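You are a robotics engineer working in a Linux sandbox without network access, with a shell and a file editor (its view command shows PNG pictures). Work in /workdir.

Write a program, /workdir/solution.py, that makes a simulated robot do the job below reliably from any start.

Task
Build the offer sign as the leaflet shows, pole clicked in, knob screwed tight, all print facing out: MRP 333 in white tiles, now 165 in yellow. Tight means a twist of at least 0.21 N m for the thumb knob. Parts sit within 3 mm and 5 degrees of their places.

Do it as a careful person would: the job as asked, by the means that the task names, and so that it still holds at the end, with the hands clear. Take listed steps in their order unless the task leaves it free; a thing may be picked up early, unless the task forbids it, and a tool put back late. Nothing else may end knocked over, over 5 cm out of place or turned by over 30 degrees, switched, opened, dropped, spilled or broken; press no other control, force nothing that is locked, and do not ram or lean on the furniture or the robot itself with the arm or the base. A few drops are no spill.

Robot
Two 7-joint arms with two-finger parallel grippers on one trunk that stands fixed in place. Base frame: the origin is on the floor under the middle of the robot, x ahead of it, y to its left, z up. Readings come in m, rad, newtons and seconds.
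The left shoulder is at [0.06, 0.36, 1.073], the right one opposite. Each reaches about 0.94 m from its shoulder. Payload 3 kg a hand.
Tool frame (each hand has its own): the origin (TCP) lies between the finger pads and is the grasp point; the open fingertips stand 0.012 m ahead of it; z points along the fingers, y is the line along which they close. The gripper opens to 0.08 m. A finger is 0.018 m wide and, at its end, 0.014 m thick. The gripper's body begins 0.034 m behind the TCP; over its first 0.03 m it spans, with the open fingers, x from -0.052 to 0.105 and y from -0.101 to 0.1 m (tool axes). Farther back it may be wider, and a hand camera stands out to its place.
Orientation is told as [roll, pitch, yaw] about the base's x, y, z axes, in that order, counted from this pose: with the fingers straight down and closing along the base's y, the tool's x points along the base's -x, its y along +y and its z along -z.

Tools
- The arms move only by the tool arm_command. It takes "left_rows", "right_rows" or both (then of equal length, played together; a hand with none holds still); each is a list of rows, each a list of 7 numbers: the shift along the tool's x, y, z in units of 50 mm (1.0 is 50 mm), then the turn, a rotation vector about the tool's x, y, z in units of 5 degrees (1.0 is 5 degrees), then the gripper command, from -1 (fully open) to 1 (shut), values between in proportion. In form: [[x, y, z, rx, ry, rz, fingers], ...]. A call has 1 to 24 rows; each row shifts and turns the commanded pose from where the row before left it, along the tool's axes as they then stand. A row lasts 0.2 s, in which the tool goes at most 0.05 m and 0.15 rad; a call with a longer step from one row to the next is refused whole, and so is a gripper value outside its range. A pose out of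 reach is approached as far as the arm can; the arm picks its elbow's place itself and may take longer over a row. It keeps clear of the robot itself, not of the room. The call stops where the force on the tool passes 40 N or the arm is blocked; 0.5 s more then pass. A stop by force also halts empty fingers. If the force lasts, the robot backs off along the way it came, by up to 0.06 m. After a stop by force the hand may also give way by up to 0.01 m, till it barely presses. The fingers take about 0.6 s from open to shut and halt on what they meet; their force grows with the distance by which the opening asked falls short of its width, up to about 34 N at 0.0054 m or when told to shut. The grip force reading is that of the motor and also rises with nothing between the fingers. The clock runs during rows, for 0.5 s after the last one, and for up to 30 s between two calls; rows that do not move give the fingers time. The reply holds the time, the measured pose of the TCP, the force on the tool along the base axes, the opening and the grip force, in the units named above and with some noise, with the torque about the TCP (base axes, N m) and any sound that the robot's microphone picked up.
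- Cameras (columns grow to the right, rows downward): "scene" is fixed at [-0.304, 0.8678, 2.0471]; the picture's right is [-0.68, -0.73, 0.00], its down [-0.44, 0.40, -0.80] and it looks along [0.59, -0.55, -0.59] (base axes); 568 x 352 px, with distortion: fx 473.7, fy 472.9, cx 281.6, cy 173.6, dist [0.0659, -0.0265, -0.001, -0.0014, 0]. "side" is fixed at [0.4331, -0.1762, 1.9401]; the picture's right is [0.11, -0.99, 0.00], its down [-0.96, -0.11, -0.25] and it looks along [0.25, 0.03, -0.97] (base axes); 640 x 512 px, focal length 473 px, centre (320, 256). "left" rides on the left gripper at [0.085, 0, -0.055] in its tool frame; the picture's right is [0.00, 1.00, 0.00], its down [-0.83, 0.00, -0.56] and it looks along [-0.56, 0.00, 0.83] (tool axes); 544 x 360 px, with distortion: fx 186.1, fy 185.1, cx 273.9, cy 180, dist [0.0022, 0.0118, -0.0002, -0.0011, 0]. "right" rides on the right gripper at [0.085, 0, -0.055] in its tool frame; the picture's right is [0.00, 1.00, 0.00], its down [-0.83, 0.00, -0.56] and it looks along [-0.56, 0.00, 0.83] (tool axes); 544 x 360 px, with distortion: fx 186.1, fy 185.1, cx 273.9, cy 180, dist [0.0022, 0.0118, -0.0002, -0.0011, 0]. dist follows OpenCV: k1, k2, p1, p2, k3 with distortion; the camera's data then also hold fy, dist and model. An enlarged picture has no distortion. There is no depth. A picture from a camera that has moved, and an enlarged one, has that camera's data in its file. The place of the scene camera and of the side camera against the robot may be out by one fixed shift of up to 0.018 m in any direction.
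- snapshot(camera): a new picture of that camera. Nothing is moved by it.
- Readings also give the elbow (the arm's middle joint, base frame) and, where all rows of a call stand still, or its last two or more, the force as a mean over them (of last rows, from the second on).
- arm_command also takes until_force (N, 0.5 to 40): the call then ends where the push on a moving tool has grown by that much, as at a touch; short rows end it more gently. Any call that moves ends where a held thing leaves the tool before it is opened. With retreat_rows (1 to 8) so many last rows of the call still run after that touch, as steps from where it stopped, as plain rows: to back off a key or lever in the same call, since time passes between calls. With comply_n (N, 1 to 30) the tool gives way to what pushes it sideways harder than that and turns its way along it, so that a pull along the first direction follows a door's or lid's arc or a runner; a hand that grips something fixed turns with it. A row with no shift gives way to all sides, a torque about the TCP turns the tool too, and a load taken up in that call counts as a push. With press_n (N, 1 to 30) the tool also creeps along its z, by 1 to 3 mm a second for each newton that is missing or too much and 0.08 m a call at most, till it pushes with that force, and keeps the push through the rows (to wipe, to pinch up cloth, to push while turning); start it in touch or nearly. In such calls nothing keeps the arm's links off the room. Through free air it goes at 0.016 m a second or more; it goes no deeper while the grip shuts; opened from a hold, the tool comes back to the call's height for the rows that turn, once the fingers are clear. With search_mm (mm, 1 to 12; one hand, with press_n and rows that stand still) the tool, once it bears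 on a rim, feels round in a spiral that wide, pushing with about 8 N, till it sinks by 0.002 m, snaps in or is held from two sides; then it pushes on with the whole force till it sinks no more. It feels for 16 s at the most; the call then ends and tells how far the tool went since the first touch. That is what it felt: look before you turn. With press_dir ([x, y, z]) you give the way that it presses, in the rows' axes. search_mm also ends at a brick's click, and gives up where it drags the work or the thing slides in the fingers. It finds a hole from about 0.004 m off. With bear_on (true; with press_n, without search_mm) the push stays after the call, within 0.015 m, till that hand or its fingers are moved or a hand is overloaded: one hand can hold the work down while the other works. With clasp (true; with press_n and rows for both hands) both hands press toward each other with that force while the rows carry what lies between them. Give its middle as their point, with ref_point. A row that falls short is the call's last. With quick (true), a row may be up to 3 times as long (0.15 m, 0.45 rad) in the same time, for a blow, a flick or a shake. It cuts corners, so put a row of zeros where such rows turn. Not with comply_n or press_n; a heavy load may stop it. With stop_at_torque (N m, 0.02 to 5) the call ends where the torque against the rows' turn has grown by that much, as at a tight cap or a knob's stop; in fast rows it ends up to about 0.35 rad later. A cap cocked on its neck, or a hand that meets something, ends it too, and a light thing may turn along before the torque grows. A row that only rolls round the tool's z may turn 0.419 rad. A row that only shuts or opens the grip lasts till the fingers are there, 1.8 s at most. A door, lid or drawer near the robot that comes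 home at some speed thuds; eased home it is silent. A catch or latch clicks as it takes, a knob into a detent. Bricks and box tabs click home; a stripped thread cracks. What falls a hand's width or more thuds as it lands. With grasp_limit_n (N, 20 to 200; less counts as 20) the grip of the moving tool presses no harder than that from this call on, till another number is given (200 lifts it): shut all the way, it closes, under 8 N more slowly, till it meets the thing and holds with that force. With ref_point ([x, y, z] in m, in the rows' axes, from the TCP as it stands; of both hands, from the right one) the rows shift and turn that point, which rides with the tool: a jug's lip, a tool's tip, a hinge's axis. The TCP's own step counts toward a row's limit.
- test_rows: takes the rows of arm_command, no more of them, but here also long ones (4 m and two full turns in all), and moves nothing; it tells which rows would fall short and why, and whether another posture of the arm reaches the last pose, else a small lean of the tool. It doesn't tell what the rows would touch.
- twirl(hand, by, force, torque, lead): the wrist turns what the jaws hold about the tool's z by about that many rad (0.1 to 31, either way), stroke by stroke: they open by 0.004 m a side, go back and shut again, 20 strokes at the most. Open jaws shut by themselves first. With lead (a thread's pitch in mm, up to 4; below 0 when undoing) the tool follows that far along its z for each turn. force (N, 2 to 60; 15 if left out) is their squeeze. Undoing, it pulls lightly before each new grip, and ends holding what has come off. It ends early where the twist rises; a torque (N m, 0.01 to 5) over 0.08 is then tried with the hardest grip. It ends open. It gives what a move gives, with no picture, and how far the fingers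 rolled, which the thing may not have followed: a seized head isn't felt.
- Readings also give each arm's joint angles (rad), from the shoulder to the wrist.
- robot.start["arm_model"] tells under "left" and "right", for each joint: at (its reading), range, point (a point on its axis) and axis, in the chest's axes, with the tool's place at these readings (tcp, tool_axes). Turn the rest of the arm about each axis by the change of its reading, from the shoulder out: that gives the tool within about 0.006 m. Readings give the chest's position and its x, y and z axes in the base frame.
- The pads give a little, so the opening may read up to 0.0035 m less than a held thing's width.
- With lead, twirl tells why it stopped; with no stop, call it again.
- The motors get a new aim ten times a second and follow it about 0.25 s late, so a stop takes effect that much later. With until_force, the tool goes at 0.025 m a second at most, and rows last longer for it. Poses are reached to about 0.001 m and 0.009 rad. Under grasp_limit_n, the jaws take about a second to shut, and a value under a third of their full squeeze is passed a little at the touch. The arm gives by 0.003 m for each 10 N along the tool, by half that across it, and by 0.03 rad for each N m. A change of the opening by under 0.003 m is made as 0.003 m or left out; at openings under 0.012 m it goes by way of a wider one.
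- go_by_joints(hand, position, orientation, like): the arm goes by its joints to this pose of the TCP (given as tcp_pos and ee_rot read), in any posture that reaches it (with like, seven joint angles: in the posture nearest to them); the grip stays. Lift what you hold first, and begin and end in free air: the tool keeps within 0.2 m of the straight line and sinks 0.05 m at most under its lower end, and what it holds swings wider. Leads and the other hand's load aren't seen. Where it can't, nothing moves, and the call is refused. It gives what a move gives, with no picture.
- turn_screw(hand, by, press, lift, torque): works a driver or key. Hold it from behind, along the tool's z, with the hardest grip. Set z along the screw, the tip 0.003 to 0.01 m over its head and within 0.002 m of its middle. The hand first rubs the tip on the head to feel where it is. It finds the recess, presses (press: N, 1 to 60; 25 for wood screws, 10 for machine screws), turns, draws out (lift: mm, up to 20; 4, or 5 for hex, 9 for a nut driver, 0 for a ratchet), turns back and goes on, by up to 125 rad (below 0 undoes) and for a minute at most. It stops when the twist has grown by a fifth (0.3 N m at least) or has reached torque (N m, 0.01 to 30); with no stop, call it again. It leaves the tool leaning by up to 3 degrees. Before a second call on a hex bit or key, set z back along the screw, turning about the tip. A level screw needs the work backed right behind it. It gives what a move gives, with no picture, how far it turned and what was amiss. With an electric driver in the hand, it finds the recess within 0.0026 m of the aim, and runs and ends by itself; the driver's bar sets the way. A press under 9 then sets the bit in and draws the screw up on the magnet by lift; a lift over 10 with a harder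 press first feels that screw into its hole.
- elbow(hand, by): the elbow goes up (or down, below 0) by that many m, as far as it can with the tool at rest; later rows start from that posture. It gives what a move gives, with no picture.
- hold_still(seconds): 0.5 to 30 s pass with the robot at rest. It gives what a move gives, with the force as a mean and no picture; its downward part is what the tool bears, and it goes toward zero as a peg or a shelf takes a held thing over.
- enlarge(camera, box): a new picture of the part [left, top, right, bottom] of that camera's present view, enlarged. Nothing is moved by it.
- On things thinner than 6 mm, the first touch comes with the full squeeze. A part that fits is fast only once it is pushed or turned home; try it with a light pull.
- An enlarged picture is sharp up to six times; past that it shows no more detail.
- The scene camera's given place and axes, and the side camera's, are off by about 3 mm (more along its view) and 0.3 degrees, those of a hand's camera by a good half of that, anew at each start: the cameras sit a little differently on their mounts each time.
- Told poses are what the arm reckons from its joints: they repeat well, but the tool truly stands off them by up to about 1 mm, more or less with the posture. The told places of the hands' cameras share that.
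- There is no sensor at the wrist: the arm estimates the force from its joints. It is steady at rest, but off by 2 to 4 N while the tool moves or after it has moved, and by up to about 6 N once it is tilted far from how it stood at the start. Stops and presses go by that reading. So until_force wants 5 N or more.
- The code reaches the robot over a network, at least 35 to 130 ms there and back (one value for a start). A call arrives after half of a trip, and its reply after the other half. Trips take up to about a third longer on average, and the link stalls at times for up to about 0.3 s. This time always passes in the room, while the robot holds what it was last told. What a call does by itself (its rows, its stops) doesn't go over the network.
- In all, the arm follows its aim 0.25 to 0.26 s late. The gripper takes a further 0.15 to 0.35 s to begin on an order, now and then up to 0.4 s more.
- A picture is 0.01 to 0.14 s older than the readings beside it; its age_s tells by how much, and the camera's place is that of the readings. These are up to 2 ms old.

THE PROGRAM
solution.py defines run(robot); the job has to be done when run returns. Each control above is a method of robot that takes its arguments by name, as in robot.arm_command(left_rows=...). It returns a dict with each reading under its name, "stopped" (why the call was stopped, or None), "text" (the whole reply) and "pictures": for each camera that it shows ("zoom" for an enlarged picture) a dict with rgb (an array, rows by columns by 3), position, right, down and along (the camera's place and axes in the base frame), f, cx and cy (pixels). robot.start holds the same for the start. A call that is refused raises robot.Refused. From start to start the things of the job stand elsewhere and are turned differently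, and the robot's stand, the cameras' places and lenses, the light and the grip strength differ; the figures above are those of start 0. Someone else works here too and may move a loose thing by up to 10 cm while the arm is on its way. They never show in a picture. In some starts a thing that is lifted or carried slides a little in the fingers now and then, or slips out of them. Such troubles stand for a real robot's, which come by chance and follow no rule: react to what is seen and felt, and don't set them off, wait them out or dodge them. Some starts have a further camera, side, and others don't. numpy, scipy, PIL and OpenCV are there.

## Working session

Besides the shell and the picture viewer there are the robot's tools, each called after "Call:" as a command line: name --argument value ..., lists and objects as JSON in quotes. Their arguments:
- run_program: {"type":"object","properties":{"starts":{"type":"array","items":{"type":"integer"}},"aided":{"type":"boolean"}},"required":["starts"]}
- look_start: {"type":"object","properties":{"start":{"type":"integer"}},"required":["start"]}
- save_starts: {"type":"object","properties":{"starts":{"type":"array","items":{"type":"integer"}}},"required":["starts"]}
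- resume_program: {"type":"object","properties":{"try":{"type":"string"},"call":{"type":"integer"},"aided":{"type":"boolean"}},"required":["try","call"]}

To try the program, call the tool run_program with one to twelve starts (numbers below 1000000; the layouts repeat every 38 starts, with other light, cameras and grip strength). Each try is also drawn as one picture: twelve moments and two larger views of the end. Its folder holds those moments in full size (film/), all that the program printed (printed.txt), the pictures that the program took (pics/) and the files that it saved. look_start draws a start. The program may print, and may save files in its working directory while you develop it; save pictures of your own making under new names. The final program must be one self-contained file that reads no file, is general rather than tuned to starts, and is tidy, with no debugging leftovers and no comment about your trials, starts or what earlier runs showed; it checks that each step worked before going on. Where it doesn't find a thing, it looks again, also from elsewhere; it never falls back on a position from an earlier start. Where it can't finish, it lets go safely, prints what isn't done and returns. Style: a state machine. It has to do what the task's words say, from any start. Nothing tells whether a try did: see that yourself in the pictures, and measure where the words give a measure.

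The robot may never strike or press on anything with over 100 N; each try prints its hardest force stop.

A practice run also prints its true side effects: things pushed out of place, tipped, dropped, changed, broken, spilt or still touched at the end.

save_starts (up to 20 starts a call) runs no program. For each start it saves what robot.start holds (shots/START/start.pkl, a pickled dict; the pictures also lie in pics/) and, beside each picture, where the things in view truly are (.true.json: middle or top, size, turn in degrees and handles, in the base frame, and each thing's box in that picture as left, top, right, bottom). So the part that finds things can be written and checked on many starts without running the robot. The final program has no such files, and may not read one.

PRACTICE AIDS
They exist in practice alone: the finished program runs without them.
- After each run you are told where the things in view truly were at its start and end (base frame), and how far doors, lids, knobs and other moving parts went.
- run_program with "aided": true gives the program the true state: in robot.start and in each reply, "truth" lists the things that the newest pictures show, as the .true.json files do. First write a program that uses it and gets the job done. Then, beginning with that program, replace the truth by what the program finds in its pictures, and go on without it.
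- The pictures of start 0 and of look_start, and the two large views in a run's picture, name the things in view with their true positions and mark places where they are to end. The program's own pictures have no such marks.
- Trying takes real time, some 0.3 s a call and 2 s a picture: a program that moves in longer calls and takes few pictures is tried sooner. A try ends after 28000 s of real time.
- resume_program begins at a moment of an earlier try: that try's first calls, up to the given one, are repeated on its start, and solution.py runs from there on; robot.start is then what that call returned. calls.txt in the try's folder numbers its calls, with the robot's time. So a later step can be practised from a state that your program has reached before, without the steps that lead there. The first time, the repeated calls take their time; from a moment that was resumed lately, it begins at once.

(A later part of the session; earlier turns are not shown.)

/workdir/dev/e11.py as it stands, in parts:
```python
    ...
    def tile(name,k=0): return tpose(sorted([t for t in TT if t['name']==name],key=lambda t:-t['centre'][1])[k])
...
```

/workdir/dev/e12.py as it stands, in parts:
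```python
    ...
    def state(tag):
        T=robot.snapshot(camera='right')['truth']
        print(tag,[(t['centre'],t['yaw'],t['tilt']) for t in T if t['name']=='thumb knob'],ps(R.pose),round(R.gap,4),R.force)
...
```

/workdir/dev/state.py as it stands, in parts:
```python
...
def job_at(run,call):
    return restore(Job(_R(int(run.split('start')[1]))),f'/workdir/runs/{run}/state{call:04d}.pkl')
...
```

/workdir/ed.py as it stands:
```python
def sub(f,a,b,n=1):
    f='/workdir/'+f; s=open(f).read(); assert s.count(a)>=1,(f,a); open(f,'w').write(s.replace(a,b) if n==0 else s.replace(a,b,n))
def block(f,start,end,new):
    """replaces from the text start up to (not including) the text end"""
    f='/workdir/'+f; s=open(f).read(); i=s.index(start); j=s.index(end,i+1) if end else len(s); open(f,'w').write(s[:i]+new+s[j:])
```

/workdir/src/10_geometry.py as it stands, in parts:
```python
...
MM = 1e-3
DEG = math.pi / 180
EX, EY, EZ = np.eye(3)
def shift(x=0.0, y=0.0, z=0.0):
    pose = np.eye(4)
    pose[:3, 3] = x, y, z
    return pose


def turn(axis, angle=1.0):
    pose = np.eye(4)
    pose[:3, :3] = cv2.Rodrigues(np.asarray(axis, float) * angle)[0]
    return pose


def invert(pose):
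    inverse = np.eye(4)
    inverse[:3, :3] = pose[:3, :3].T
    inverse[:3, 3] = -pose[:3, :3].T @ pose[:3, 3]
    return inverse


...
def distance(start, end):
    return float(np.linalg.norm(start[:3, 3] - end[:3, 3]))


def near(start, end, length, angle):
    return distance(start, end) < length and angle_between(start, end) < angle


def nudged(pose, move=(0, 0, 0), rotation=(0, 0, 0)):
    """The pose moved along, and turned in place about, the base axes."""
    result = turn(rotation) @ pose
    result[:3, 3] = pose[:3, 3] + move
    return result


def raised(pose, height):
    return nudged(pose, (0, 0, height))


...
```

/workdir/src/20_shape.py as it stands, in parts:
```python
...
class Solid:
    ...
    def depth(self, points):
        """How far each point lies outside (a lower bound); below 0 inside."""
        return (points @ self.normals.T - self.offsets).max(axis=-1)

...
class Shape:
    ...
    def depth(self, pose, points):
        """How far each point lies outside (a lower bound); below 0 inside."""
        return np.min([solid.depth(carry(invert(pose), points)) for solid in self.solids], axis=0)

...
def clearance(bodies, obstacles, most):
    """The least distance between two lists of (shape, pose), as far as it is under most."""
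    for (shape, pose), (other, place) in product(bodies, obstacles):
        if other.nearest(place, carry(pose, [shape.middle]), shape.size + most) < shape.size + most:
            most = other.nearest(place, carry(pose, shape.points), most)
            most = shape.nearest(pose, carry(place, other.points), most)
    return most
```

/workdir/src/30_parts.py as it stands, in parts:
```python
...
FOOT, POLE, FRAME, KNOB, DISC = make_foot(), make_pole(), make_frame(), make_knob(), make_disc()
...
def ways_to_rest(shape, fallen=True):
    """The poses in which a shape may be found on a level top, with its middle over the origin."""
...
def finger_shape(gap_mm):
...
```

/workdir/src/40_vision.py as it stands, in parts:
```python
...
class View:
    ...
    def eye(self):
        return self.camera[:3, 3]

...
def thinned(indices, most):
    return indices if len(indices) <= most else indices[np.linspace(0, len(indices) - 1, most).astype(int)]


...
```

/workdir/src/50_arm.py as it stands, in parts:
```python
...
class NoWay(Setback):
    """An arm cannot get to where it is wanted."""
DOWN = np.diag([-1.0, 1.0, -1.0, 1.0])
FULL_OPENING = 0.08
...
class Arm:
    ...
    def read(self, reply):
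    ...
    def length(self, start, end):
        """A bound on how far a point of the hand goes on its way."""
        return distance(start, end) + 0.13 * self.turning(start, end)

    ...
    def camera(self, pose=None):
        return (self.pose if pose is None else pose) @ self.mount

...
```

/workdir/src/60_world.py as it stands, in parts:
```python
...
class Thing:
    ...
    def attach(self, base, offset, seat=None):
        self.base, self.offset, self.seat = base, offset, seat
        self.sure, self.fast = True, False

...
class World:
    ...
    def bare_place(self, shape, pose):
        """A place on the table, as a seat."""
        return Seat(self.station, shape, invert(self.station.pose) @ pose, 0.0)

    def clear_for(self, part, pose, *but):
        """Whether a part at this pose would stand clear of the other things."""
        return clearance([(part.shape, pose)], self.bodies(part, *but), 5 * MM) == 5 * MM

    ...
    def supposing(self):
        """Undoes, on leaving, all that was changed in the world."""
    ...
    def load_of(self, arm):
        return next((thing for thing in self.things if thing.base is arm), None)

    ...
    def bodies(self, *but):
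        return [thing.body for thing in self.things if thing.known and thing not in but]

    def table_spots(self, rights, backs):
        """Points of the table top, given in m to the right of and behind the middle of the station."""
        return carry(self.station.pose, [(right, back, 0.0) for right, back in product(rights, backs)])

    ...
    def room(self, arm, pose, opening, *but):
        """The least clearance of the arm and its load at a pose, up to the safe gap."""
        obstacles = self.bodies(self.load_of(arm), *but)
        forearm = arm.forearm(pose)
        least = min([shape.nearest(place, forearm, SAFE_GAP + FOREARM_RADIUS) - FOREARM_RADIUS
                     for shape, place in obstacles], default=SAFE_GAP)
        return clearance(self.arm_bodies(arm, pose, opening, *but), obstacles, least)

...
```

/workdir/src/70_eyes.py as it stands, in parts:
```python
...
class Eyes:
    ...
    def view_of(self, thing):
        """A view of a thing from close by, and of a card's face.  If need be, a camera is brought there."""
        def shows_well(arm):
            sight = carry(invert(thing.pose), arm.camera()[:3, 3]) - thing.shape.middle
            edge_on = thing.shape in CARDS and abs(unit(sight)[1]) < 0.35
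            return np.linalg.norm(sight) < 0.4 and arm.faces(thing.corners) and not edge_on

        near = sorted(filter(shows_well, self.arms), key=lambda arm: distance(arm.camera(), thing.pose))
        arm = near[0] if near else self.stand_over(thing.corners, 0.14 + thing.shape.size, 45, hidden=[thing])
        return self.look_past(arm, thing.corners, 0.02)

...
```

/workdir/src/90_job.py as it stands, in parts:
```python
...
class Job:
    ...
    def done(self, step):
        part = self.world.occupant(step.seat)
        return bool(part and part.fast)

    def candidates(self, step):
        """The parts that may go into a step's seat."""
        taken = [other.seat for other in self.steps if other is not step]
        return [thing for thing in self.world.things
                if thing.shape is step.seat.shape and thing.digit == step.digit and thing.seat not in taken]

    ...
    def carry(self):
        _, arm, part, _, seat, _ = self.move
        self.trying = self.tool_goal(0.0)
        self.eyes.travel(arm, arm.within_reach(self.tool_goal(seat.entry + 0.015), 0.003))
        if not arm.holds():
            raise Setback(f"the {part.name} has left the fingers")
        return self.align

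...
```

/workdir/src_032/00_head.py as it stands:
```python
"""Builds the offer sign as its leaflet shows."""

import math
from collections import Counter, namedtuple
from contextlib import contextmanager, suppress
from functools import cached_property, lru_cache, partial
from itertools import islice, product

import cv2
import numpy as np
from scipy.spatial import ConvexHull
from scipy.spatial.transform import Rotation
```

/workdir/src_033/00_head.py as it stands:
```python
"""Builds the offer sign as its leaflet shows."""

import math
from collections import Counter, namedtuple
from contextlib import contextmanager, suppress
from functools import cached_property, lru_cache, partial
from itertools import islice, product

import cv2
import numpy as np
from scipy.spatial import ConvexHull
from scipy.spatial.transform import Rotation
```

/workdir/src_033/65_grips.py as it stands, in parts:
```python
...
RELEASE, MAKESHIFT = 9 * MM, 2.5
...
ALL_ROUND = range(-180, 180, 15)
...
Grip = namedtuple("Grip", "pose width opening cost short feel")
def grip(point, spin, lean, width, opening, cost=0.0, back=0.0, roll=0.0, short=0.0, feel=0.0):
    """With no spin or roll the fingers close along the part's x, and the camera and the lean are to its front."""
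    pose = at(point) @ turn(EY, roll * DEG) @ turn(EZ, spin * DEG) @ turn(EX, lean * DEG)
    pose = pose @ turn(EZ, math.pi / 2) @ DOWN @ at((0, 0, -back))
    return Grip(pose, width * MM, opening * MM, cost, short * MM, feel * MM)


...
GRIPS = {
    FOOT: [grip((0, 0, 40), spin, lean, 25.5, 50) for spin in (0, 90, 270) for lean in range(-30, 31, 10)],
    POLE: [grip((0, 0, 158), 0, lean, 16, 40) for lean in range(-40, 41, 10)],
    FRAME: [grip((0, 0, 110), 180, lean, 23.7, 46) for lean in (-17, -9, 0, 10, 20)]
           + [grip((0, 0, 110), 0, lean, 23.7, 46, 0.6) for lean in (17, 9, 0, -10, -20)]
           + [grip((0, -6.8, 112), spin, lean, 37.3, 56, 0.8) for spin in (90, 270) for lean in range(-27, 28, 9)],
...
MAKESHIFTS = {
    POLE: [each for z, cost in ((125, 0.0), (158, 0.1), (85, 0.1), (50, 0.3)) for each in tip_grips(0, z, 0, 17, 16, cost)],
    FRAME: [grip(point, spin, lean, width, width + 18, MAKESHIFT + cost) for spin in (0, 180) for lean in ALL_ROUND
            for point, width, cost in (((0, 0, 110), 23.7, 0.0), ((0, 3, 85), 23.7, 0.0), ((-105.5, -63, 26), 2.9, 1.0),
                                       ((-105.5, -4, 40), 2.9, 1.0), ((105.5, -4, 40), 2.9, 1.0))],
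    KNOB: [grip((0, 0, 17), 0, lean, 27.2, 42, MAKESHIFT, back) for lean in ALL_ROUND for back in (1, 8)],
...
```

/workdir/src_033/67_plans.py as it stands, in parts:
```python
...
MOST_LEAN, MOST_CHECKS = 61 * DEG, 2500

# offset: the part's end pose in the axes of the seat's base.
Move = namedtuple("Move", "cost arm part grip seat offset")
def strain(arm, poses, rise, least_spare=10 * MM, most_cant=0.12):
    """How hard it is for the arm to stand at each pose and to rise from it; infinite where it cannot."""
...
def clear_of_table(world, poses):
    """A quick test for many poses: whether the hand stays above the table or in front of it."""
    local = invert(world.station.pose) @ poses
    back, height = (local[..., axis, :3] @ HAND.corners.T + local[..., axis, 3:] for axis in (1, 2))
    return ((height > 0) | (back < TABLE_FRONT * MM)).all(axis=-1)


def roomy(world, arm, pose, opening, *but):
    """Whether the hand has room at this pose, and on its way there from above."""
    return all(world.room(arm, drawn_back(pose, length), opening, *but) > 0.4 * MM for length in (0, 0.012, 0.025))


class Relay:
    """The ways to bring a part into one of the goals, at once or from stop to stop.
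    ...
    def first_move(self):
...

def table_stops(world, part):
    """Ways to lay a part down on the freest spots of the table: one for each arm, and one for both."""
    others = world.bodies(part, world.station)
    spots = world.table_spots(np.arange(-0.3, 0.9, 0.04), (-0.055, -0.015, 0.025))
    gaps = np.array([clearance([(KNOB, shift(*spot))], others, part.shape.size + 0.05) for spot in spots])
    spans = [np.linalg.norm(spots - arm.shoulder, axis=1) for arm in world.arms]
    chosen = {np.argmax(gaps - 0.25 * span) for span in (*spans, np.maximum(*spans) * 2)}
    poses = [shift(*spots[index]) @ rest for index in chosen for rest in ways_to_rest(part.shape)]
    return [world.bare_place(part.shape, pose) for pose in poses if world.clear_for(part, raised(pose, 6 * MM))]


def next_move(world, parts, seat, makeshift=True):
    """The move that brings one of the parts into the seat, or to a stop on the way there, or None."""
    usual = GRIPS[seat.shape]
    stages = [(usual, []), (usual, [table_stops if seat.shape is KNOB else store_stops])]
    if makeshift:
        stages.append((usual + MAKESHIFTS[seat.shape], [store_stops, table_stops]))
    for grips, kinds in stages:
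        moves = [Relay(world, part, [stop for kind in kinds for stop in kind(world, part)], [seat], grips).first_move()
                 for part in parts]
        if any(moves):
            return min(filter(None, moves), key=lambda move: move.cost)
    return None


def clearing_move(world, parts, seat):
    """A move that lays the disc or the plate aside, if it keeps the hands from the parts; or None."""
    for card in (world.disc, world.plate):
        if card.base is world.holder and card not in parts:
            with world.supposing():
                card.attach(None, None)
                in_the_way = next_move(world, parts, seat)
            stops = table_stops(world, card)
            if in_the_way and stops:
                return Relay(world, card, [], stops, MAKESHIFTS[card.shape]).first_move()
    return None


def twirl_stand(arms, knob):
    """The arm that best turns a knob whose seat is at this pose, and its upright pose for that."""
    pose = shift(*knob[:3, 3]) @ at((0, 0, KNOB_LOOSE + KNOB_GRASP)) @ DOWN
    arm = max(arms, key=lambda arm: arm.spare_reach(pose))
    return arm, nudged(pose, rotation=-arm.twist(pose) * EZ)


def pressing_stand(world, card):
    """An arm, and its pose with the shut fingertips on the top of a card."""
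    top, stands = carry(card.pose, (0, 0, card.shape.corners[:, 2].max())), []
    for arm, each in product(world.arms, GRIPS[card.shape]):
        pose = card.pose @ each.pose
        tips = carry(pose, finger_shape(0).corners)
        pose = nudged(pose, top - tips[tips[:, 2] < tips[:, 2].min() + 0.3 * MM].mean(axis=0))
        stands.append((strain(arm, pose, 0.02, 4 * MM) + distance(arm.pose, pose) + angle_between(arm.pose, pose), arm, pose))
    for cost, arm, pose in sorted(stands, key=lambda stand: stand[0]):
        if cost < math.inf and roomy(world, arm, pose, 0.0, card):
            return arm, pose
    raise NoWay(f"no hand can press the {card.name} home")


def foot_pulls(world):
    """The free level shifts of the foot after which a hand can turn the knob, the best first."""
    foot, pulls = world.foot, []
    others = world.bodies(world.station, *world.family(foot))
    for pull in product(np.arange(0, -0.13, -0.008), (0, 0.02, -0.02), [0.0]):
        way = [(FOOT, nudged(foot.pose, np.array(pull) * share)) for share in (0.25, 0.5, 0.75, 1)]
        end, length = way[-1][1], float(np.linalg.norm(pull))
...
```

```bash
cd /workdir && cat dev/trace.py dev/drops.py dev/state.py dev/why.py dev/plan38.py dev/tumtest.py dev/truthworld.py dev/core.py ed.py build.py
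```

```text
import time as _time, pickle as _pickle
from PIL import Image
np.set_printoptions(precision=1,suppress=True,linewidth=200)
_log=open('log.txt','w'); _S={'calls':0,'truth':[],'time':0,'n':0,'t0':_time.time()}
def log(*a): print(*a,file=_log,flush=True)
def ps(T): return '[%.1f %.1f %.1f] h%.1f t%.1f'%(*T[:3,3]/MM,heading_of(T)/DEG,tilt_of(T)/DEG)
def snap(name,views,items,gain=1.5):
    ims=[]
    for view in views:
        im=np.clip(view.rgb*float(gain),0,255).astype(np.uint8).copy()
        for shape,pose in items:
            p,t=shape.outline(pose,view.eye); s=view.sees(p,items)
            for u in view.project(p[s])[0]: cv2.circle(im,(int(round(u[0]*16)),int(round(u[1]*16))),10,(255,60,255),-1,cv2.LINE_AA,4)
        ims.append(cv2.resize(im,(544,358)) if im.shape[:2]!=(358,544) else im)
    _S['n']+=1; f=f'o{_S["n"]:03d}_{name.replace(" ","_")}.jpg'; Image.fromarray(np.hstack(ims)).save(f,quality=85); return f[:4]
_call=Arm.call
def call(self,control,**k):
    _S['calls']+=1; r=_call(self,control,**k); _S['time']=r.get('time',_S['time'])
    if r.get('truth'): _S['truth']=r['truth']
    extra=[l for l in r.get('text','').split('\n') if l.startswith(('heard','stopped','fingers rolled'))]
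    _S['text']=[l for l in r.get('text','').split('\n') if not l.startswith(('left_','right_','time','chest'))]
    if 'left_joint angles' in r: _S['q']={h:r[h+'_joint angles'] for h in('left','right')}
    extra=[l.replace('the force on the tool changed by as much as was asked','touch')[:60] for l in extra]
    if extra: log('      ',self.side,control,'#%d'%_S['calls'],extra,r.get(self.side+'_wrist_force'),r.get(self.side+'_finger_gap'))
    return r
Arm.call=call
def truth_error(thing,pose):
    key={'foot':'sign foot','pole':'sign pole','frame':'sign frame','knob':'thumb knob','disc':'offer disc','tile rack':'tile holder','parts holder':'sign parts holder'}.get(thing.name,thing.name).split()
    m=carry(pose,thing.shape.middle); c=[t for t in _S['truth'] if all(k in t['name'] for k in key) and 'centre' in t]
    if not c: return ''
    t=min(c,key=lambda t:np.linalg.norm(m-t['centre'])); return ' err %s h%.0f tilt%s'%((m-t['centre'])/MM,wrapped(heading_of(pose)-(t.get('yaw',0)+90)*DEG)/DEG,t.get('tilt'))
_fit=fit
def fit(*a,**k):
    _S['fit']=_fit(*a,**k); _S.setdefault('scores',[]).append(_S['fit'].score); return _S['fit']
_measure=Eyes.measure
def measure(self,thing,views,freedom):
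    before=thing.pose; ok=_measure(self,thing,views,freedom); m=_S['fit']
    f=snap(thing.name,views,[(thing.shape,m.pose)])
    log('     ',f,'fit',thing.name,'%.2f'%m.score,'moved',(carry(m.pose,thing.shape.middle)-carry(before,thing.shape.middle))/MM,'%.1fdeg'%(angle_between(before,m.pose)/DEG),truth_error(thing,m.pose),'' if ok else 'FAILED'); return ok
Eyes.measure=measure
_observe_load=Eyes.observe_load
def observe_load(self,arm,views):
    thing=self.world.load_of(arm); before=thing.pose; _S['scores']=[]
    try: _observe_load(self,arm,views)
    finally:
        f=snap('held '+thing.name,views,[thing.body]); sc=_S['scores']
        log('     ',f,'held',thing.name,len(views),'%.2f/%.2f'%(sc[0],max(sc[1:])),'moved',(thing.middle-carry(before,thing.shape.middle))/MM,'%.1fdeg'%(angle_between(before,thing.pose)/DEG),truth_error(thing,thing.pose))
_side=Eyes.side_view
def side_view(self,holder,seat):
    v=_side(self,holder,seat); a=self.world.other(holder)
    if v is None: log('      NO SIDE VIEW %.2f'%_S['fit'].score); return v
    f=snap('side '+seat.base.name,[v],[seat.base.body]); d=seat.mouth-v.eye
    log('     ',f,'side %.2f'%_S['fit'].score,'bias',(v.eye-a.camera()[:3,3])/MM,'span %.0f slant %.0f yaw %.0f'%(np.linalg.norm(d)/MM,math.degrees(math.acos(-unit(d)[2])),math.degrees(math.atan2(d[1],d[0])))); return v
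Eyes.side_view=side_view
Eyes.observe_load=observe_load
_press=Arm.press
def press(self,force,**k):
    z=self.pose[:3,3].copy(); _press(self,force,**k); log('      press',force,k,(self.pose[:3,3]-z)/MM,_S['text'])
Arm.press=press
_go=Arm.go
def go(self,*goals,**k):
    try: _go(self,*goals,**k)
    except Setback:
        g=goals[-1]; log('      go failed',self.side,g[:3,3]/MM,'miss',(self.pose[:3,3]-g[:3,3])/MM,'%.1fdeg'%(angle_between(self.pose,g)/DEG),'spare %.0f twist %.0f swing'%(self.spare_reach(g)/MM,self.twist(g)/DEG),swing_of(g)/DEG,'q',np.round(_S['q'][self.side],2).tolist()); raise
Arm.go=go
_find=Eyes.find
def find_(self,thing,spots,views):
    t0=_time.time(); m=_find(self,thing,spots,views)
    if thing.shape in(KNOB,*CARDS,POLE):
        _S['nf']=_S.get('nf',0)+1; w=self.world
        _pickle.dump({'name':thing.name,'spots':spots,'views':[(v.rgb,v.camera,v.focal,v.centre+.5,v.white,v.blockers[0][1]) for v in views],'others':[(t.name,t.pose) for t in w.things if t.known and t not in w.family(thing)],'truth':_S['truth']},open('find%02d.pkl'%_S['nf'],'wb'))
    if m.pose is None: log('      find',thing.name,'nothing'); return m
    f=snap('find '+thing.name,views[-2:],[(self.world.whole(thing),m.pose)])
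    log('     ',f,'find',thing.name,'%.2f'%m.score,ps(m.pose),truth_error(thing,m.pose),'%.0fs'%(_time.time()-t0)); return m
Eyes.find=find_
_look_for=Eyes.look_for
def look_for(self,thing,*a):
    ok=_look_for(self,thing,*a)
    if ok or _S['fit'].score>.25: log('      look_for',thing.name,ok,'%.2f'%_S['fit'].score,truth_error(thing,_S['fit'].pose))
    return ok
Eyes.look_for=look_for
def _traced(name):
    inner=getattr(Job,name)
    def outer(self,*a):
        note=''
        if name=='approach':
            m=self.move; z=(m.part.pose@m.grip.pose)[:3,2]; note='%s %s %s lean %.0f cost %.2f -> %s'%(m.arm.side,m.part.name,m.part.digit or '',math.degrees(math.acos(min(1,-z[2]))),m.cost,m.seat.base.name)+(' MAKESHIFT at %s z%s w%.0f put lean %.0f'%(m.grip.pose[:3,3]/MM,m.grip.pose[:3,2],m.grip.width/MM,math.degrees(math.acos(min(1,-(m.seat.goal(m.offset)@m.grip.pose)[2,2])))) if m.grip.cost>2 else '')
        if name=='search': note=a[0].name
        if name=='drag': note=self.pull/MM
        if name not in('choose','secure','plan_move'): log('#%d %.0fs/%.0fs'%(_S['calls'],_S['time'],_time.time()-_S['t0']),name,note)
        if name=='choose':
            _S['saves']=_S.get('saves',{}); _S['saves'][_S['calls']]=1; save(self,'state%04d.pkl'%_S['calls'])
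        try: r=inner(self,*a)
        except Setback as e: log('   SETBACK',e,'height %.1f'%(self.height()/MM) if name=='insert' else ''); raise
        if name=='grasp': log('      gap %.1f'%(self.move.arm.gap/MM))
        if name=='insert': log('      height %.1f'%(self.height()/MM),self.move.arm.force)
        if name=='read_tiles': log('      ',[t.digit for t in self.world.tiles])
        if name=='verify': p=self.world.occupant(self.step.seat); a,b,c=p.seat.misfit(p.offset); log('      misfit %.1f %.1f %.1f'%(a/MM,b/MM,c/DEG))
        return r
    outer.__name__=name; setattr(Job,name,outer)
for _n in 'calibrate choose survey search read_tiles plan_pull plan_move approach grasp drag carry align insert click release secure tighten press_home verify inspect recover give_up finish'.split():
    if hasattr(Job,_n): _traced(_n)
_tumble=tumble
def tumble(shape,poses,views,others,chance):
    t0=_time.time(); ms=_tumble(shape,poses,views,others,chance); thing=_S['sought']; w=_S['world']; _S['nt']=_S.get('nt',0)+1
    _pickle.dump({'name':thing.name,'digit':thing.digit,'far':len(poses)>20000,'target':_S['target'],'first':poses[0],'views':[(v.rgb,v.camera,v.focal,v.centre+.5,v.white,v.blockers[0][1]) for v in views],'others':[(t.name,t.pose) for t in w.things if t.known and t is not thing],'truth':_S['truth']},open('tum%02d.pkl'%_S['nt'],'wb'))
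    if not ms: log('      tumble nothing'); return ms
    f=snap('tumble '+thing.name,views,[(shape,ms[0].pose)])
    log('     ',f,'tum%02d'%_S['nt'],'far' if len(poses)>20000 else 'close',len(views),' '.join('%.2f'%m.score for m in ms[:4]),'at',carry(ms[0].pose,shape.middle)/MM,'y',ms[0].pose[:3,1],'z',ms[0].pose[:3,2],truth_error(thing,ms[0].pose),'%.0fs'%(_time.time()-t0)); return ms
_look_round=Eyes.look_round
def look_round(self,part,target):
    _S.update(sought=part,world=self.world,target=target); ok=_look_round(self,part,target)
    log('      look_round',ok,'%.2f'%_S['fit'].score,truth_error(part,part.pose) if ok else ''); return ok
Eyes.look_round=look_round
_replan=Job.replan
def replan(self):
    r=_replan(self); log('      replan',r,self.move.seat.base.name,'cost %.2f'%self.move.cost); return r
Job.replan=replan
def save(job,f):
    w=job.world; seats=[s.seat for s in job.steps]
    if any(w.load_of(a) for a in job.arms): return
    code=lambda s:None if s is None else seats.index(s) if s in seats else (w.things.index(s.base),s.offsets[0],s.entry/MM,s.tip/MM)
    _pickle.dump({'things':[dict(vars(t),shape=None,base=w.things.index(t.base) if t.base else None,seat=code(t.seat)) for t in w.things],
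      'arms':[{k:v for k,v in vars(a).items() if k not in('robot','grip')} for a in job.arms],'job':{k:getattr(job,k) for k in('foot_placed','knob_sought','drags')}},open(f,'wb'))
def restore(job,f):
    d=_pickle.load(open(f,'rb')); w=job.world; seats=[s.seat for s in job.steps]
    for t,v in zip(w.things,d['things']):
        s=v['seat']; vars(t).update(v,shape=t.shape,base=None if v['base'] is None else w.things[v['base']],seat=None if s is None else seats[s] if isinstance(s,int) else Seat(w.things[s[0]],t.shape,*s[1:]))
    for a,v in zip(job.arms,d['arms']): vars(a).update(v)
    vars(job).update(d['job']); return job
def resume(robot,start,f,call):
    robot.start=_pickle.load(open(f'/workdir/shots/{start%38}/start.pkl','rb')); job=restore(Job(robot),f); job.calibrate=job.choose; _S['calls']=call; return job
# practice only: opens the fingers in mid-carry, to exercise the recovery
import zlib as _zlib
_D={'armed':None,'todo':None}
DROP_WEIGHTS=[2,1,2,1,1,1,1,1,1,2,2]; DROP_COUNT=4
_carry=Job.carry
def carry_(self):
    if _D['todo'] is None:
        _D['rng']=np.random.default_rng(_zlib.crc32(self.arms[0].robot.start['pictures']['left']['rgb'].tobytes())); p=np.array(DROP_WEIGHTS,float)
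        _D['todo']=set(_D['rng'].choice(11,DROP_COUNT,replace=False,p=p/p.sum()).tolist()); log('DROPS',sorted(_D['todo']))
    n=self.steps.index(self.step)
    if n in _D['todo']: _D['todo'].remove(n); _D['armed']=self.move.arm
    try: return _carry(self)
    finally: _D['armed']=None
carry_.__name__='carry'; Job.carry=carry_
_follow=Arm.follow
def follow(self,poses,**k):
    if _D['armed'] is not self: return _follow(self,poses,**k)
    _D['armed']=None; n=max(1,int(len(poses)*_D['rng'].uniform(.05,.7))); poses=poses[:n+3]; first=max(0,len(poses)-24)
    if first: _follow(self,poses[:first])
    steps=[invert(a)@b for a,b in zip([self.aim,*poses[first:]],poses[first:])]; wide=1-2*min(self.gap+.014,.08)/.08
    rows=[[*s[:3,3]/.05,*rotation_between(np.eye(4),s)/(5*DEG),wide if i+first>=n-2 else 1] for i,s in enumerate(steps)]
    self.call('arm_command',**{self.side+'_rows':np.array(rows).tolist()})
    r=self.read(self.call('arm_command',**{self.side+'_rows':[[0,0,0,0,0,0,1]]})); self.aim=poses[-1]
    log('   FORCED DROP at',poses[min(n,len(poses)-1)][:3,3]/MM,'gap',self.gap); return dict(r,stopped='the held thing left the tool')
Arm.follow=follow
exec(open('/workdir/dev/core.py').read())
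class _R:
    Refused=Exception
    def __init__(s,start): s.start=pickle.load(open(f'/workdir/shots/{start%38}/start.pkl','rb'))
_t=open('/workdir/dev/trace.py').read(); import pickle as _pickle; exec(_t[_t.index('def restore'):_t.index('def resume')])
def job_at(run,call):
    return restore(Job(_R(int(run.split('start')[1]))),f'/workdir/runs/{run}/state{call:04d}.pkl')
def view_of(run,n,arm,gap=80):
    v=loadv(f'/workdir/runs/{run}/pics/{n:03d}_zoom',invert(arm.told_mount)@arm.mount,white=arm.white)
    v.tool=v.camera@invert(arm.mount); v.blockers=[(finger_shape(gap),v.tool)]; return v
exec(open('/workdir/dev/core.py').read()); use('plan38')
def upto(s,n,pull=None):
    j=job_of(s); w=j.world; j.knob_sought=True
    if pull is None: j.plan_pull(); pull=j.pull
    w.foot.pose=nudged(w.foot.pose,pull)
    for st in j.steps[:n]: w.set_in(j.candidates(st)[0],st.seat,st.seat.offsets[0])
    return j
def blame(w,arm,pose,opening):
    out=[]
    for t in w.things:
        if t.known:
            r=min(w.room(arm,drawn_back(pose,l),opening,*[u for u in w.things if u is not t]) for l in(0,.012,.025))
            if r<.4*MM: out.append('%s %.1f'%(t.name,r/MM))
    return out
def explain(j,part,seat,grips,stops):
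    w=j.world; r=Relay(w,part,stops,[seat],grips); n0={k:np.isfinite(t).sum(axis=(1,2,3)) for k,t in r.tables.items()}
    m=r.first_move(); print('move',m and m.cost,'checks',len(r.checked))
    for k,t in r.tables.items(): print(k,n0[k],'\n ->',np.isfinite(t).sum(axis=(1,2,3)))
    return r
if __name__=='__main__':
  for s in map(int,sys.argv[1:]):
    j=upto(s,2,np.array([-.016,0,0])); w=j.world; st=table_stops(w,w.knob); print(s,'knob',w.knob.pose[:3,3],[ (x.goal(x.offsets[0])[:3,3]) for x in st[::20]])
    r=explain(j,w.knob,j.steps[2].seat,GRIPS[KNOB],st)
    r=Relay(w,w.knob,[j.steps[2].seat],GRIPS[KNOB]); t=r.tables['take'][0]
    for i in sorted(zip(*np.nonzero(np.isfinite(t))),key=lambda i:t[i])[:60:6]:
        print(i,'%.2f'%t[i],blame(w,w.arms[i[0]],r.tools[0,i[1],i[2]],.046))
exec(open('/workdir/dev/core.py').read()); use('survey11')
def job_of(s):
    P=true_poses(s); j=Job(FakeRobot(s)); w=j.world; w.station.pose=w.rack.pose=P['rack']; w.holder.pose=P['holder']@shift(0,0,.0005)
    w.foot.pose=P['sign foot']; w.frame.pose=P['sign frame']; k=P['thumb knob'][:3,3]
    w.knob.pose=shift(k[0],k[1],k[2])@shift(0,0,0)@ways_to_rest(KNOB)[1 if s in (14,31) else 0]
    for t,d in zip(w.tiles,'3832357186'): t.digit=d
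    return j
def desc(p,start):
    z=(start@p.grip.pose)[:3,2]; return '%s%2.0f/%.1f%s'%(p.arm.side[0].upper(),math.degrees(math.acos(min(1,-z[2]))),p.cost,'M' if p.grip.cost>2 else 'e' if p.grip.short>.008 else ' ')
if __name__=='__main__':
  for s in map(int,sys.argv[1:]):
    t0=time.time(); j=job_of(s); w=j.world; arms=j.arms
    j.knob_sought=True; j.plan_pull(); d=j.pull; P=1; w.foot.pose=nudged(w.foot.pose,d); t1=time.time()
    out=['%2d d%3.0f,%3.0f%s tw%s'%(s,-d[0]/MM,d[1]/MM,'' if P else '!',twirl_stand(arms,w.foot.pose@at((0,0,12+54.5+118.9)))[0].side[0])]
    for st in j.steps:
        while not w.occupant(st.seat):
            m=next_move(w,j.candidates(st),st.seat) or clearing_move(w,j.candidates(st),st.seat)
            if not m: out.append('--NONE--'); j.candidates(st)[0].attach(st.seat.base,st.seat.offsets[0],st.seat); break
            out.append(desc(m,m.part.pose)+('' if m.seat is st.seat else '>'))
            w.set_in(m.part,m.seat,m.offset)
    print(' '.join(out),'%.0f+%.0fs'%(t1-t0,time.time()-t1),flush=True)
exec(open('/workdir/dev/finds.py').read())
import sys,time
KEY={'pole':'sign pole','frame':'sign frame','knob':'thumb knob','disc':'offer disc'}
def true_middle(d,others):
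    key=KEY.get(d['name'],d['name']).split(); shape={t.name:t.shape for t in World([]).things}[d['name']]
    c=[np.array(t['centre']) for t in d['truth'] if all(k in t['name'] for k in key) and 'centre' in t]
    c=[x for x in c if all(np.linalg.norm(x-carry(p,s.middle))>.004 for s,p in others if s is shape)]
    return shape,(c[0] if c else None)
if __name__=='__main__':
  for f in sys.argv[1:]:
    d,views,others=load_find(f); shape,c=true_middle(d,others)
    if not d['far'] or c is None or abs(c-d['target'])[:2].max()>.2: continue
    t0=time.time(); ch=np.random.default_rng(1); ms=tumble(shape,scatter(shape,d['target'],.18,views,ch),views,others,ch)
    print(f[5:],d['name'],(c/MM).round(0),'off',((c-d['target'])[:2]/MM).round(0),' '.join('%.2f(%.0f)'%(m.score,np.linalg.norm(carry(m.pose,shape.middle)-c)/MM) for m in ms),'%.0fs'%(time.time()-t0),flush=True)
import sys,pickle,json,glob; sys.path.insert(0,'/workdir')
exec(open('/workdir/dev/core.py').read())
exec(open('/workdir/dev/dbg.py').read())
def all_truth(s):
    T={}
    for f in glob.glob(f'/workdir/shots/{s}/**/*.true.json',recursive=True):
        d=json.load(open(f)); d=d if isinstance(d,list) else d.get('things',d)
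        for t in d: T[(t['name'],str(t['centre']))]=t
    return list(T.values())
class FakeRobot:
    def __init__(s,n): s.start=pickle.load(open(f'/workdir/shots/{n}/start.pkl','rb'))
# loads the src modules into one namespace for offline work
import glob,json,pickle,os
from PIL import Image,ImageDraw
for _f in sorted(glob.glob('/workdir/src/*.py')):
    exec(compile(open(_f).read(),_f,'exec'),globals())
np.set_printoptions(precision=2,suppress=True,linewidth=160)
def cam_of(c):
    T=np.eye(4); T[:3,:3]=Rotation.from_matrix(np.array([c['right'],c['down'],c['along']]).T).as_matrix(); T[:3,3]=c['position']; return T
def loadv(path,C=np.eye(4),**kw):
    path=path.replace('.png','');c=json.load(open(path+'.json'))
    return View(np.array(Image.open(path+'.png').convert('RGB')),cam_of(c)@C,c['f'],(c['cx'],c['cy']),**kw)
def overlay(view,items,k=2,gain=1.0):
    im=cv2.resize(np.clip(view.rgb*float(gain),0,255).astype(np.uint8),None,fx=k,fy=k,interpolation=cv2.INTER_CUBIC)
    for shape,pose in items:
        p,t=shape.outline(pose,view.eye); s=view.sees(p,items)
        for u in view.project(p[s])[0]:
            cv2.circle(im,tuple(int(round(((x+0.5)*k-0.5)*16)) for x in u),int(8*k),(255,60,255),-1,cv2.LINE_AA,4)
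    return im
def tool_of(r,h):
    T=np.eye(4); T[:3,:3]=Rotation.from_euler('xyz',r[h+'_ee_rot']).as_matrix()@np.diag([-1.,1,-1]); T[:3,3]=r[h+'_tcp_pos']; return T
def mount_of(start,h):
    d=pickle.load(open(f'/workdir/shots/{start}/start.pkl','rb'))
    return invert(tool_of(d,h))@cam_of(d['pictures'][h])
def rectify(view,pose,axis,level,us,vs,k=8,gain=1.0,grid=10):
    """picture of the plane coordinate[axis]=level of the pose; us,vs ranges in mm; second axis points up"""
    U,V=np.meshgrid(np.arange(us[0],us[1],1/k),np.arange(vs[1],vs[0],-1/k))
    p=np.insert(np.stack([U,V],-1),axis,level,axis=2)*MM
    px=view.project(carry(pose,p))[0].astype(np.float32)
    im=cv2.remap(np.clip(view.rgb*float(gain),0,255).astype(np.uint8),px,None,cv2.INTER_CUBIC)
    if grid:
        for u in range(int(math.ceil(us[0]/grid))*grid,int(us[1]),grid):
            for v in range(int(math.ceil(vs[0]/grid))*grid,int(vs[1]),grid): cv2.circle(im,(int((u-us[0])*k),int((vs[1]-v)*k)),1,(255,0,255),-1)
            cv2.putText(im,str(u),(int((u-us[0])*k)-8,10),0,.35,(255,255,0))
        for v in range(int(math.ceil(vs[0]/grid))*grid,int(vs[1]),grid): cv2.putText(im,str(v),(0,int((vs[1]-v)*k)+3),0,.35,(255,255,0))
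    return im
def use(name):
    exec(compile(open(f'/workdir/dev/{name}.py').read().split('\nif __name__')[0],name,'exec'),globals())
def sub(f,a,b,n=1):
    f='/workdir/'+f; s=open(f).read(); assert s.count(a)>=1,(f,a); open(f,'w').write(s.replace(a,b) if n==0 else s.replace(a,b,n))
def block(f,start,end,new):
    """replaces from the text start up to (not including) the text end"""
    f='/workdir/'+f; s=open(f).read(); i=s.index(start); j=s.index(end,i+1) if end else len(s); open(f,'w').write(s[:i]+new+s[j:])
import sys,glob
extra=sys.argv[1:]
text=''.join(open(f).read() for f in sorted(glob.glob('/workdir/src/*.py')))+''.join('\n\n'+open(f).read() for f in extra)
compile(text,'solution.py','exec'); open('/workdir/solution.py','w').write(text); print(len(text.split('\n')),'lines')
```

```bash
cd /workdir && cp -r src src_034a && cat > /tmp/e1.py <<'EOF'
from ed import *
# --- plans
block('src/67_plans.py','def table_stops(world, part):','def next_move(','''def free_spots(world, part):
    """The freest spots of the table: one for each arm, and one for both."""
    others = world.bodies(part, world.station)
    spots = world.table_spots(np.arange(-0.3, 0.9, 0.04), (-0.055, -0.015, 0.025))
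    gaps = np.array([clearance([(KNOB, shift(*spot))], others, part.shape.size + 0.05) for spot in spots])
    spans = [np.linalg.norm(spots - arm.shoulder, axis=1) for arm in world.arms]
    return spots[list({np.argmax(gaps - 0.25 * span) for span in (*spans, np.maximum(*spans) * 2)})]


def table_stops(world, part):
    """Ways to lay a part down on the table."""
    poses = [shift(*spot) @ rest for spot in free_spots(world, part) for rest in ways_to_rest(part.shape)]
    return [world.bare_place(part.shape, pose) for pose in poses if world.clear_for(part, raised(pose, 6 * MM))]


''')
block('src/67_plans.py','def clearing_move(','def twirl_stand(','''def clearing_move(world, parts, seat):
    """A move that sets the frame, the disc or the plate aside, if it keeps the hands from the parts; or None."""
    loose = [thing for thing in (world.frame, world.disc, world.plate) if thing not in parts and thing.root is not world.foot]
    for group in [*combinations(loose, 1), *combinations(loose, 2)]:
        with world.supposing():
            for thing in group:
                thing.attach(None, None)
            in_the_way = next_move(world, parts, seat)
        for thing in group if in_the_way else ():
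            stops = table_stops(world, thing)
            move = stops and Relay(world, thing, [], stops, GRIPS[thing.shape] + MAKESHIFTS[thing.shape]).first_move()
            if move:
                return move
    return None


def rough_grips(part, chance):
    """Random tool poses whose pads have all of the part between them in one of its directions, give or take a turn.

    Also gives the openings that they need, and how poor their hold is."""
    shape = part.shape
    low, high = shape.corners.min(axis=0), shape.corners.max(axis=0)
    body = chance.uniform(low, high, (600, 3))
    body = np.vstack([body[shape.depth(np.eye(4), body) < 0], shape.points[thinned(np.arange(len(shape.points)), 300)]])
    angles = np.c_[chance.choice(ALL_ROUND, 4000) + chance.normal(0, 3, 4000), chance.uniform(-1, 1, (4000, 2)) * (32, 52)]
    tools = np.tile(DOWN, (4000, 1, 1))
    tools[:, :3, :3] = Rotation.from_euler("ZXY", angles, degrees=True).as_matrix() @ DOWN[:3, :3]
    axes = part.pose[:3, :3].T @ tools[:, :3, :3]
    points = chance.choice(shape.points, 4000) - (axes @ chance.uniform((-5, 0, -2), (5, 0, 8), (4000, 3))[..., None])[..., 0] * MM
    local = (body - points[:, None]) @ axes
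    between = (abs(local[..., 0]) < 7.5 * MM) & (abs(local[..., 2] - 2 * MM) < 7.5 * MM)
    nearest = abs(axes[..., 1]).argmax(axis=1)
    (first, last), (start, end) = ((values.min(axis=1, where=between, initial=1), values.max(axis=1, where=between, initial=-1))
                                   for values in (local[..., 1], body.T[nearest]))
    tools[:, :3, 3] = carry(part.pose, points + axes[..., 1] * (first + last)[:, None] / 2)
    skews, openings = np.arccos(abs(axes[..., 1]).max(axis=1)), last - first + chance.uniform(4, 12, 4000) * MM
    good = (skews < 35 * DEG) & (end - start > 0.85 * (high - low)[nearest]) & (openings < FULL_OPENING)
    return tools[good], openings[good], skews[good] + len(body) / 100 / between[good].sum(axis=1)


def fishing_move(world, part, chance):
    """A move that gets hold of a part anyhow, so that it can be laid down in the open; or None."""
    tools, openings, costs = (np.concatenate(column) for column in zip(*(rough_grips(part, chance) for _ in range(12))))
    fingers = finger_shape(0).points[finger_shape(0).points[:, 2] > -0.03]
    fingers = fingers[thinned(np.arange(len(fingers)), 120)]
    points = (fingers + np.sign(fingers * EY) * openings[:, None, None] / 2) @ np.swapaxes(tools[:, :3, :3], 1, 2)
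    points += tools[:, None, :3, 3]
    gaps = np.min([shape.depth(place, points).min(axis=1) for shape, place in world.bodies()
                   if shape.nearest(place, [part.middle], 0.2) < part.shape.size + 0.06], axis=0)
    costs += np.where((gaps > 0) & clear_of_table(world, tools), np.maximum(1 - gaps / (3 * MM), 0), np.inf)
    costs = costs + [strain(arm, tools, part.lift, 4 * MM, 0.6) for arm in world.arms]
    for side, number in zip(*np.unravel_index(np.argsort(costs, axis=None)[:MOST_CHECKS], costs.shape)):
        arm, tool, opening = world.arms[side], tools[number], openings[number]
        if costs[side, number] < np.inf and roomy(world, arm, tool, opening) and all(
                world.room(arm, tool, gap, part) > 0 for gap in np.arange(opening - 0.012, 0, -0.012)):
            each = Grip(invert(part.pose) @ tool, opening - 4 * MM, opening, MAKESHIFT, 0.0, 2 * MM)
            return Move(costs[side, number], arm, part, each, None, None)
    return None


def laying_stand(world, arm):
    """The arm's pose with its load just above a free spot of the table, and as flat as may be."""
    part, stands = world.load_of(arm), []
    for spot, yaw, lean in product(free_spots(world, part), ALL_ROUND, range(-45, 46, 15)):
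        pose = turn(EZ, yaw * DEG) @ turn(EY, lean * DEG) @ DOWN
        corners = carry(pose @ part.offset, part.shape.corners)
        pose = nudged(pose, spot + 0.022 * EZ - np.append(corners.mean(axis=0)[:2], corners[:, 2].min()))
        stands.append((strain(arm, pose, 0.02) + 12 * np.ptp(corners[:, 2]) + arm.length(arm.pose, pose), pose))
    for cost, pose in sorted(stands, key=lambda stand: stand[0]):
        if cost < math.inf and world.room(arm, raised(pose, -0.012), min(arm.gap + RELEASE, FULL_OPENING)) > 3 * MM:
            return pose
    raise NoWay(f"there is no room to lay the {part.name} down")


''')
sub('src/00_head.py','from itertools import islice, product','from itertools import combinations, islice, product')
sub('src/67_plans.py',"# offset: the part's end pose in the axes of the seat's base.","# offset: the part's end pose in the axes of the seat's base.  With no seat the part is just laid on the table.")
sub('src/70_eyes.py','''        near = sorted(filter(shows_well, self.arms), key=lambda arm: distance(arm.camera(), thing.pose))
        arm = near[0] if near else''','''        ready = sorted(filter(shows_well, self.arms), key=lambda arm: distance(arm.camera(), thing.pose))
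        arm = ready[0] if ready else''')
EOF
python3 /tmp/e1.py && for s in 6 13 0; do echo == $s; grep -n -E "FORCED|SETBACK|look_round|^#.* (search|approach|give_up)" runs/033_start$s/log.txt | tail -12 | cut -c1-170; ls runs/033_start$s/state*.pkl | tail -3; done
```

```text
== 6
170:      look_round True 0.55  err [ 0.2  0.2 -0.4] h-0 tilt90
171:   SETBACK no hand can bring the yellow tile to its place 
173:#311 830s/1485s search yellow tile
176:      look_round True 0.63  err [-0.1  0.4  0.4] h179 tilt90
177:   SETBACK no hand can bring the yellow tile to its place 
179:#326 870s/1546s search yellow tile
182:      look_round True 0.60  err [0.3 0.5 0. ] h-179 tilt90
183:   SETBACK no hand can bring the yellow tile to its place 
185:#341 910s/1605s search yellow tile
188:      look_round True 0.59  err [0.3 0.4 0.1] h1 tilt90
189:   SETBACK no hand can bring the yellow tile to its place 
191:#355 946s/1658s give_up 
runs/033_start6/state0339.pkl
runs/033_start6/state0341.pkl
runs/033_start6/state0353.pkl
== 13
298:      look_round True 0.55  err [170.8  -0.8 -12.8] h-78 tilt8
299:   SETBACK no hand can bring the white tile to its place 
301:#569 1158s/1904s search white tile
304:      look_round True 0.67  err [171.9  -0.2 -14.3] h98 tilt8
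305:   SETBACK no hand can bring the white tile to its place 
307:#583 1192s/1956s search white tile
310:      look_round True 0.53  err [170.8  -0.7 -12.3] h103 tilt8
311:   SETBACK no hand can bring the white tile to its place 
313:#597 1226s/1998s search white tile
316:      look_round True 0.53  err [170.3  -0.9 -11.9] h104 tilt8
317:   SETBACK no hand can bring the white tile to its place 
319:#611 1258s/2034s give_up 
runs/033_start13/state0595.pkl
runs/033_start13/state0597.pkl
runs/033_start13/state0609.pkl
== 0
118:      look_round True 0.60  err [1.8 0.8 0. ] h-175 tilt90
119:   SETBACK no hand can bring the pole to its place 
121:#178 392s/852s search pole
124:      look_round False 0.38 
128:   SETBACK no hand can bring the pole to its place 
130:#191 426s/917s search pole
133:      look_round True 0.60  err [ 1.7  0.8 -2. ] h-176 tilt90
134:   SETBACK no hand can bring the pole to its place 
136:#199 450s/965s search pole
139:      look_round True 0.61  err [0.5 1.7 0. ] h-175 tilt90
140:   SETBACK no hand can bring the pole to its place 
142:#207 473s/1004s give_up 
runs/033_start0/state0197.pkl
runs/033_start0/state0199.pkl
runs/033_start0/state0205.pkl
```

```bash
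cd /workdir && cat > dev/fishtest.py <<'EOF'
exec(open('/workdir/dev/state.py').read()); import time,sys
def show(j,part):
    w=j.world; st=next(s for s in j.steps if not j.done(s)); print(part.name,'at',(invert(w.station.pose)@part.pose)[:3,3]/MM,'y',part.pose[:3,1],'z',part.pose[:3,2])
    t0=time.time(); m=next_move(w,[part],st.seat); print(' next',m and m.cost,'%.0fs'%(time.time()-t0))
    t0=time.time(); m=fishing_move(w,part,np.random.default_rng(0)); print(' fish',m and (m.arm.side,round(m.cost,2),'open %.1f'%(m.grip.opening/MM),'at',m.grip.pose[:3,3]/MM,'y',m.grip.pose[:3,1],'z world',(part.pose@m.grip.pose)[:3,2],'room %.1f'%(w.room(m.arm,part.pose@m.grip.pose,m.grip.opening)/MM)),'%.0fs'%(time.time()-t0))
    if m:
        with w.supposing():
            m.arm.pose=part.pose@m.grip.pose; m.arm.gap=.004; part.attach(m.arm,invert(m.grip.pose)); t0=time.time(); p=laying_stand(w,m.arm); print(' lay',p[:3,3],p[:3,2],'part y',(p@part.offset)[:3,1],'%.0fs'%(time.time()-t0))
    t0=time.time(); m=clearing_move(w,[part],st.seat); print(' clear',m and m.part.name,'%.0fs'%(time.time()-t0))
if __name__=='__main__':
  for a in sys.argv[1:]:
    run,call=a.split(':'); j=job_at(run,int(call))
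    for t in j.world.things: vars(t).setdefault('sightings',[])
    for arm in j.arms: arm.failures=[]
    st=next(s for s in j.steps if not j.done(s)); part=next(p for p in j.candidates(st) if p.fallen); print(a,part.sure); show(j,part)
EOF
python3 dev/fishtest.py 033_start6:353 033_start0:205; sed -n 225,262p runs/033_start13/log.txt | cut -c1-200
```

```text
033_start6:353 True
yellow tile at [39.9  -1.72 27.98] y [0.91 0.3  0.27] z [-0.31  0.95  0.  ]
 next None 0s
 fish ('left', np.float64(1.07), 'open 71.9', 'at', array([17.57,  7.2 , 29.9 ]), 'y', array([-0.04,  0.1 ,  0.99]), 'z world', array([-0.08, -0.03, -1.  ]), 'room 3.6') 8s
 lay [0.63 0.64 0.94] [ 0.  0. -1.] part y [0.87 0.34 0.35] 0s
 clear None 1s
033_start0:205 True
pole at [591.87 205.45   8.  ] y [-0.  0.  1.] z [ 0.48 -0.88  0.  ]
 next None 0s
 fish None 8s
 clear None 1s
      go failed left [ 693.3 -139.3 1084.8] miss [-29.6  19.5  51.1] 1.0deg spare 63 twist 69 swing [ -8.1 -26.8   0. ] q [0.3, 0.51, 0.53, 1.4, -0.58, 0.9, 0.72]
   SETBACK the left arm was stopped: the held thing left the tool 
#382 707s/1130s recover 
#384 709s/1131s search white tile
      o082 fit white tile 0.14 moved [-0.8  0.4  6.8] 0.3deg  err [-13.3 -34.9   6.7] h0 tilt0 FAILED
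      o083 fit white tile 0.12 moved [-0.7 -0.8 -0.4] 2.5deg  err [  5.1 -50.4   0.1] h-2 tilt8 FAILED
      o084 tum01 far 3 0.42 0.18 0.15 0.13 at [700.6  22.5 885.9] y [-0.1 -0.1  1. ] z [0.3 1.  0.1]  err [   5.6 -148.5  -19.1] h-107 tilt8 20s
      o085 tum02 close 3 0.21 0.19 0.19 0.19 at [698.5  24.4 888.9] y [-0.1  0.3  0.9] z [ 0.3  0.9 -0.3]  err [   3.5 -146.6  -16.1] h-105 tilt8 10s
      look_round False 0.23 
      o086 find white tile 0.19 [612.7 -56.7 889.9] h178.7 t90.0  err [ -84.8   10.8 -138.1] h-164 tilt0 40s
      o087 find white tile 0.25 [627.6 -77.3 889.9] h83.1 t90.0  err [ -83.9    6.4 -138.1] h100 tilt0 10s
      o088 find white tile 0.12 [664.6 -33.8 877.9] h177.5 t90.0  err [ -75.8   35.1 -150.1] h-166 tilt0 32s
      o089 tum03 far 3 0.28 0.22 0.19 0.20 at [602.5  18.7 951.7] y [1.  0.  0.2] z [ 0.1  0.9 -0.5]  err [-116.5   86.7  -76.3] h-140 tilt0 24s
      o090 tum04 close 3 0.29 0.30 0.30 0.28 at [648.9 -23.9 919.1] y [ 0.9 -0.3  0.5] z [ 0.5  0.7 -0.5]  err [ -70.1   44.1 -108.9] h-148 tilt0 15s
      o091 tum05 close 3 0.35 0.30 0.31 0.24 at [645.  -89.1 886.4] y [ 0.8 -0.2  0.6] z [ 0.4  0.9 -0.1]  err [ -64.    15.9 -141.6] h-101 tilt0 14s
      look_round False 0.46 
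      o092 tum06 far 3 0.59 0.57 0.49 at [865.7 170.6 892.5] y [-0.9 -0.2  0.5] z [ 0.2 -1.   0. ]  err [163.7  -7.4 -13.5] h103 tilt1 8s
      o093 tum07 close 3 0.72 0.58 0.52 0.45 at [868.4 169.5 889.6] y [-0.8 -0.1  0.6] z [ 0.2 -1.   0. ]  err [173.4  -1.5 -15.4] h103 tilt8 12s
      look_round True 0.76  err [173.7  -1.8 -15.8] h103 tilt8
   SETBACK no hand can bring the white tile to its place 
#439 857s/1453s recover 
#441 864s/1457s search white tile
      o094 tum08 far 3 0.57 0.54 0.51 0.37 at [884.3  88.3 892.8] y [-0.8 -0.2  0.6] z [ 0.2 -1.  -0. ]  err [182.3 -89.7 -13.2] h101 tilt1 11s
      o095 tum09 close 3 0.57 0.56 0.39 at [877.1 114.1 893.7] y [-0.8 -0.2  0.5] z [ 0.2 -1.   0. ]  err [175.1 -63.9 -12.3] h102 tilt1 9s
      look_round True 0.60  err [175.6 -64.1 -13.4] h102 tilt1
   SETBACK no hand can bring the white tile to its place 
#453 888s/1506s recover 
#455 894s/1510s search white tile
      o096 tum10 far 3 0.48 0.44 0.45 0.40 at [865.  170.5 893.6] y [-0.9 -0.1  0.5] z [ 0.1 -1.   0.1]  err [163.   -7.5 -12.4] h108 tilt1 14s
      o097 tum11 close 3 0.67 0.54 0.46 0.47 at [866.5 170.8 891.1] y [-0.8 -0.2  0.5] z [ 0.3 -1.  -0.1]  err [171.5  -0.2 -13.9] h99 tilt8 6s
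      look_round True 0.68  err [171.5  -0.3 -13.9] h99 tilt8
   SETBACK no hand can bring the white tile to its place 
#467 918s/1557s recover 
#469 925s/1561s search white tile
      o098 tum12 far 3 0.61 0.39 0.32 0.36 at [866.8 171.3 891.3] y [-0.8 -0.3  0.6] z [ 0.3 -1.  -0.1]  err [164.8  -6.7 -14.7] h99 tilt1 6s
      o099 tum13 close 3 0.68 0.53 0.48 0.32 at [873.  143.4 890.2] y [-0.8 -0.2  0.5] z [ 0.2 -1.   0. ]  err [178.  -27.6 -14.8] h102 tilt8 4s
      look_round True 0.85  err [178.2 -27.5 -15.2] h102 tilt8
   SETBACK no hand can bring the white tile to its place 
```

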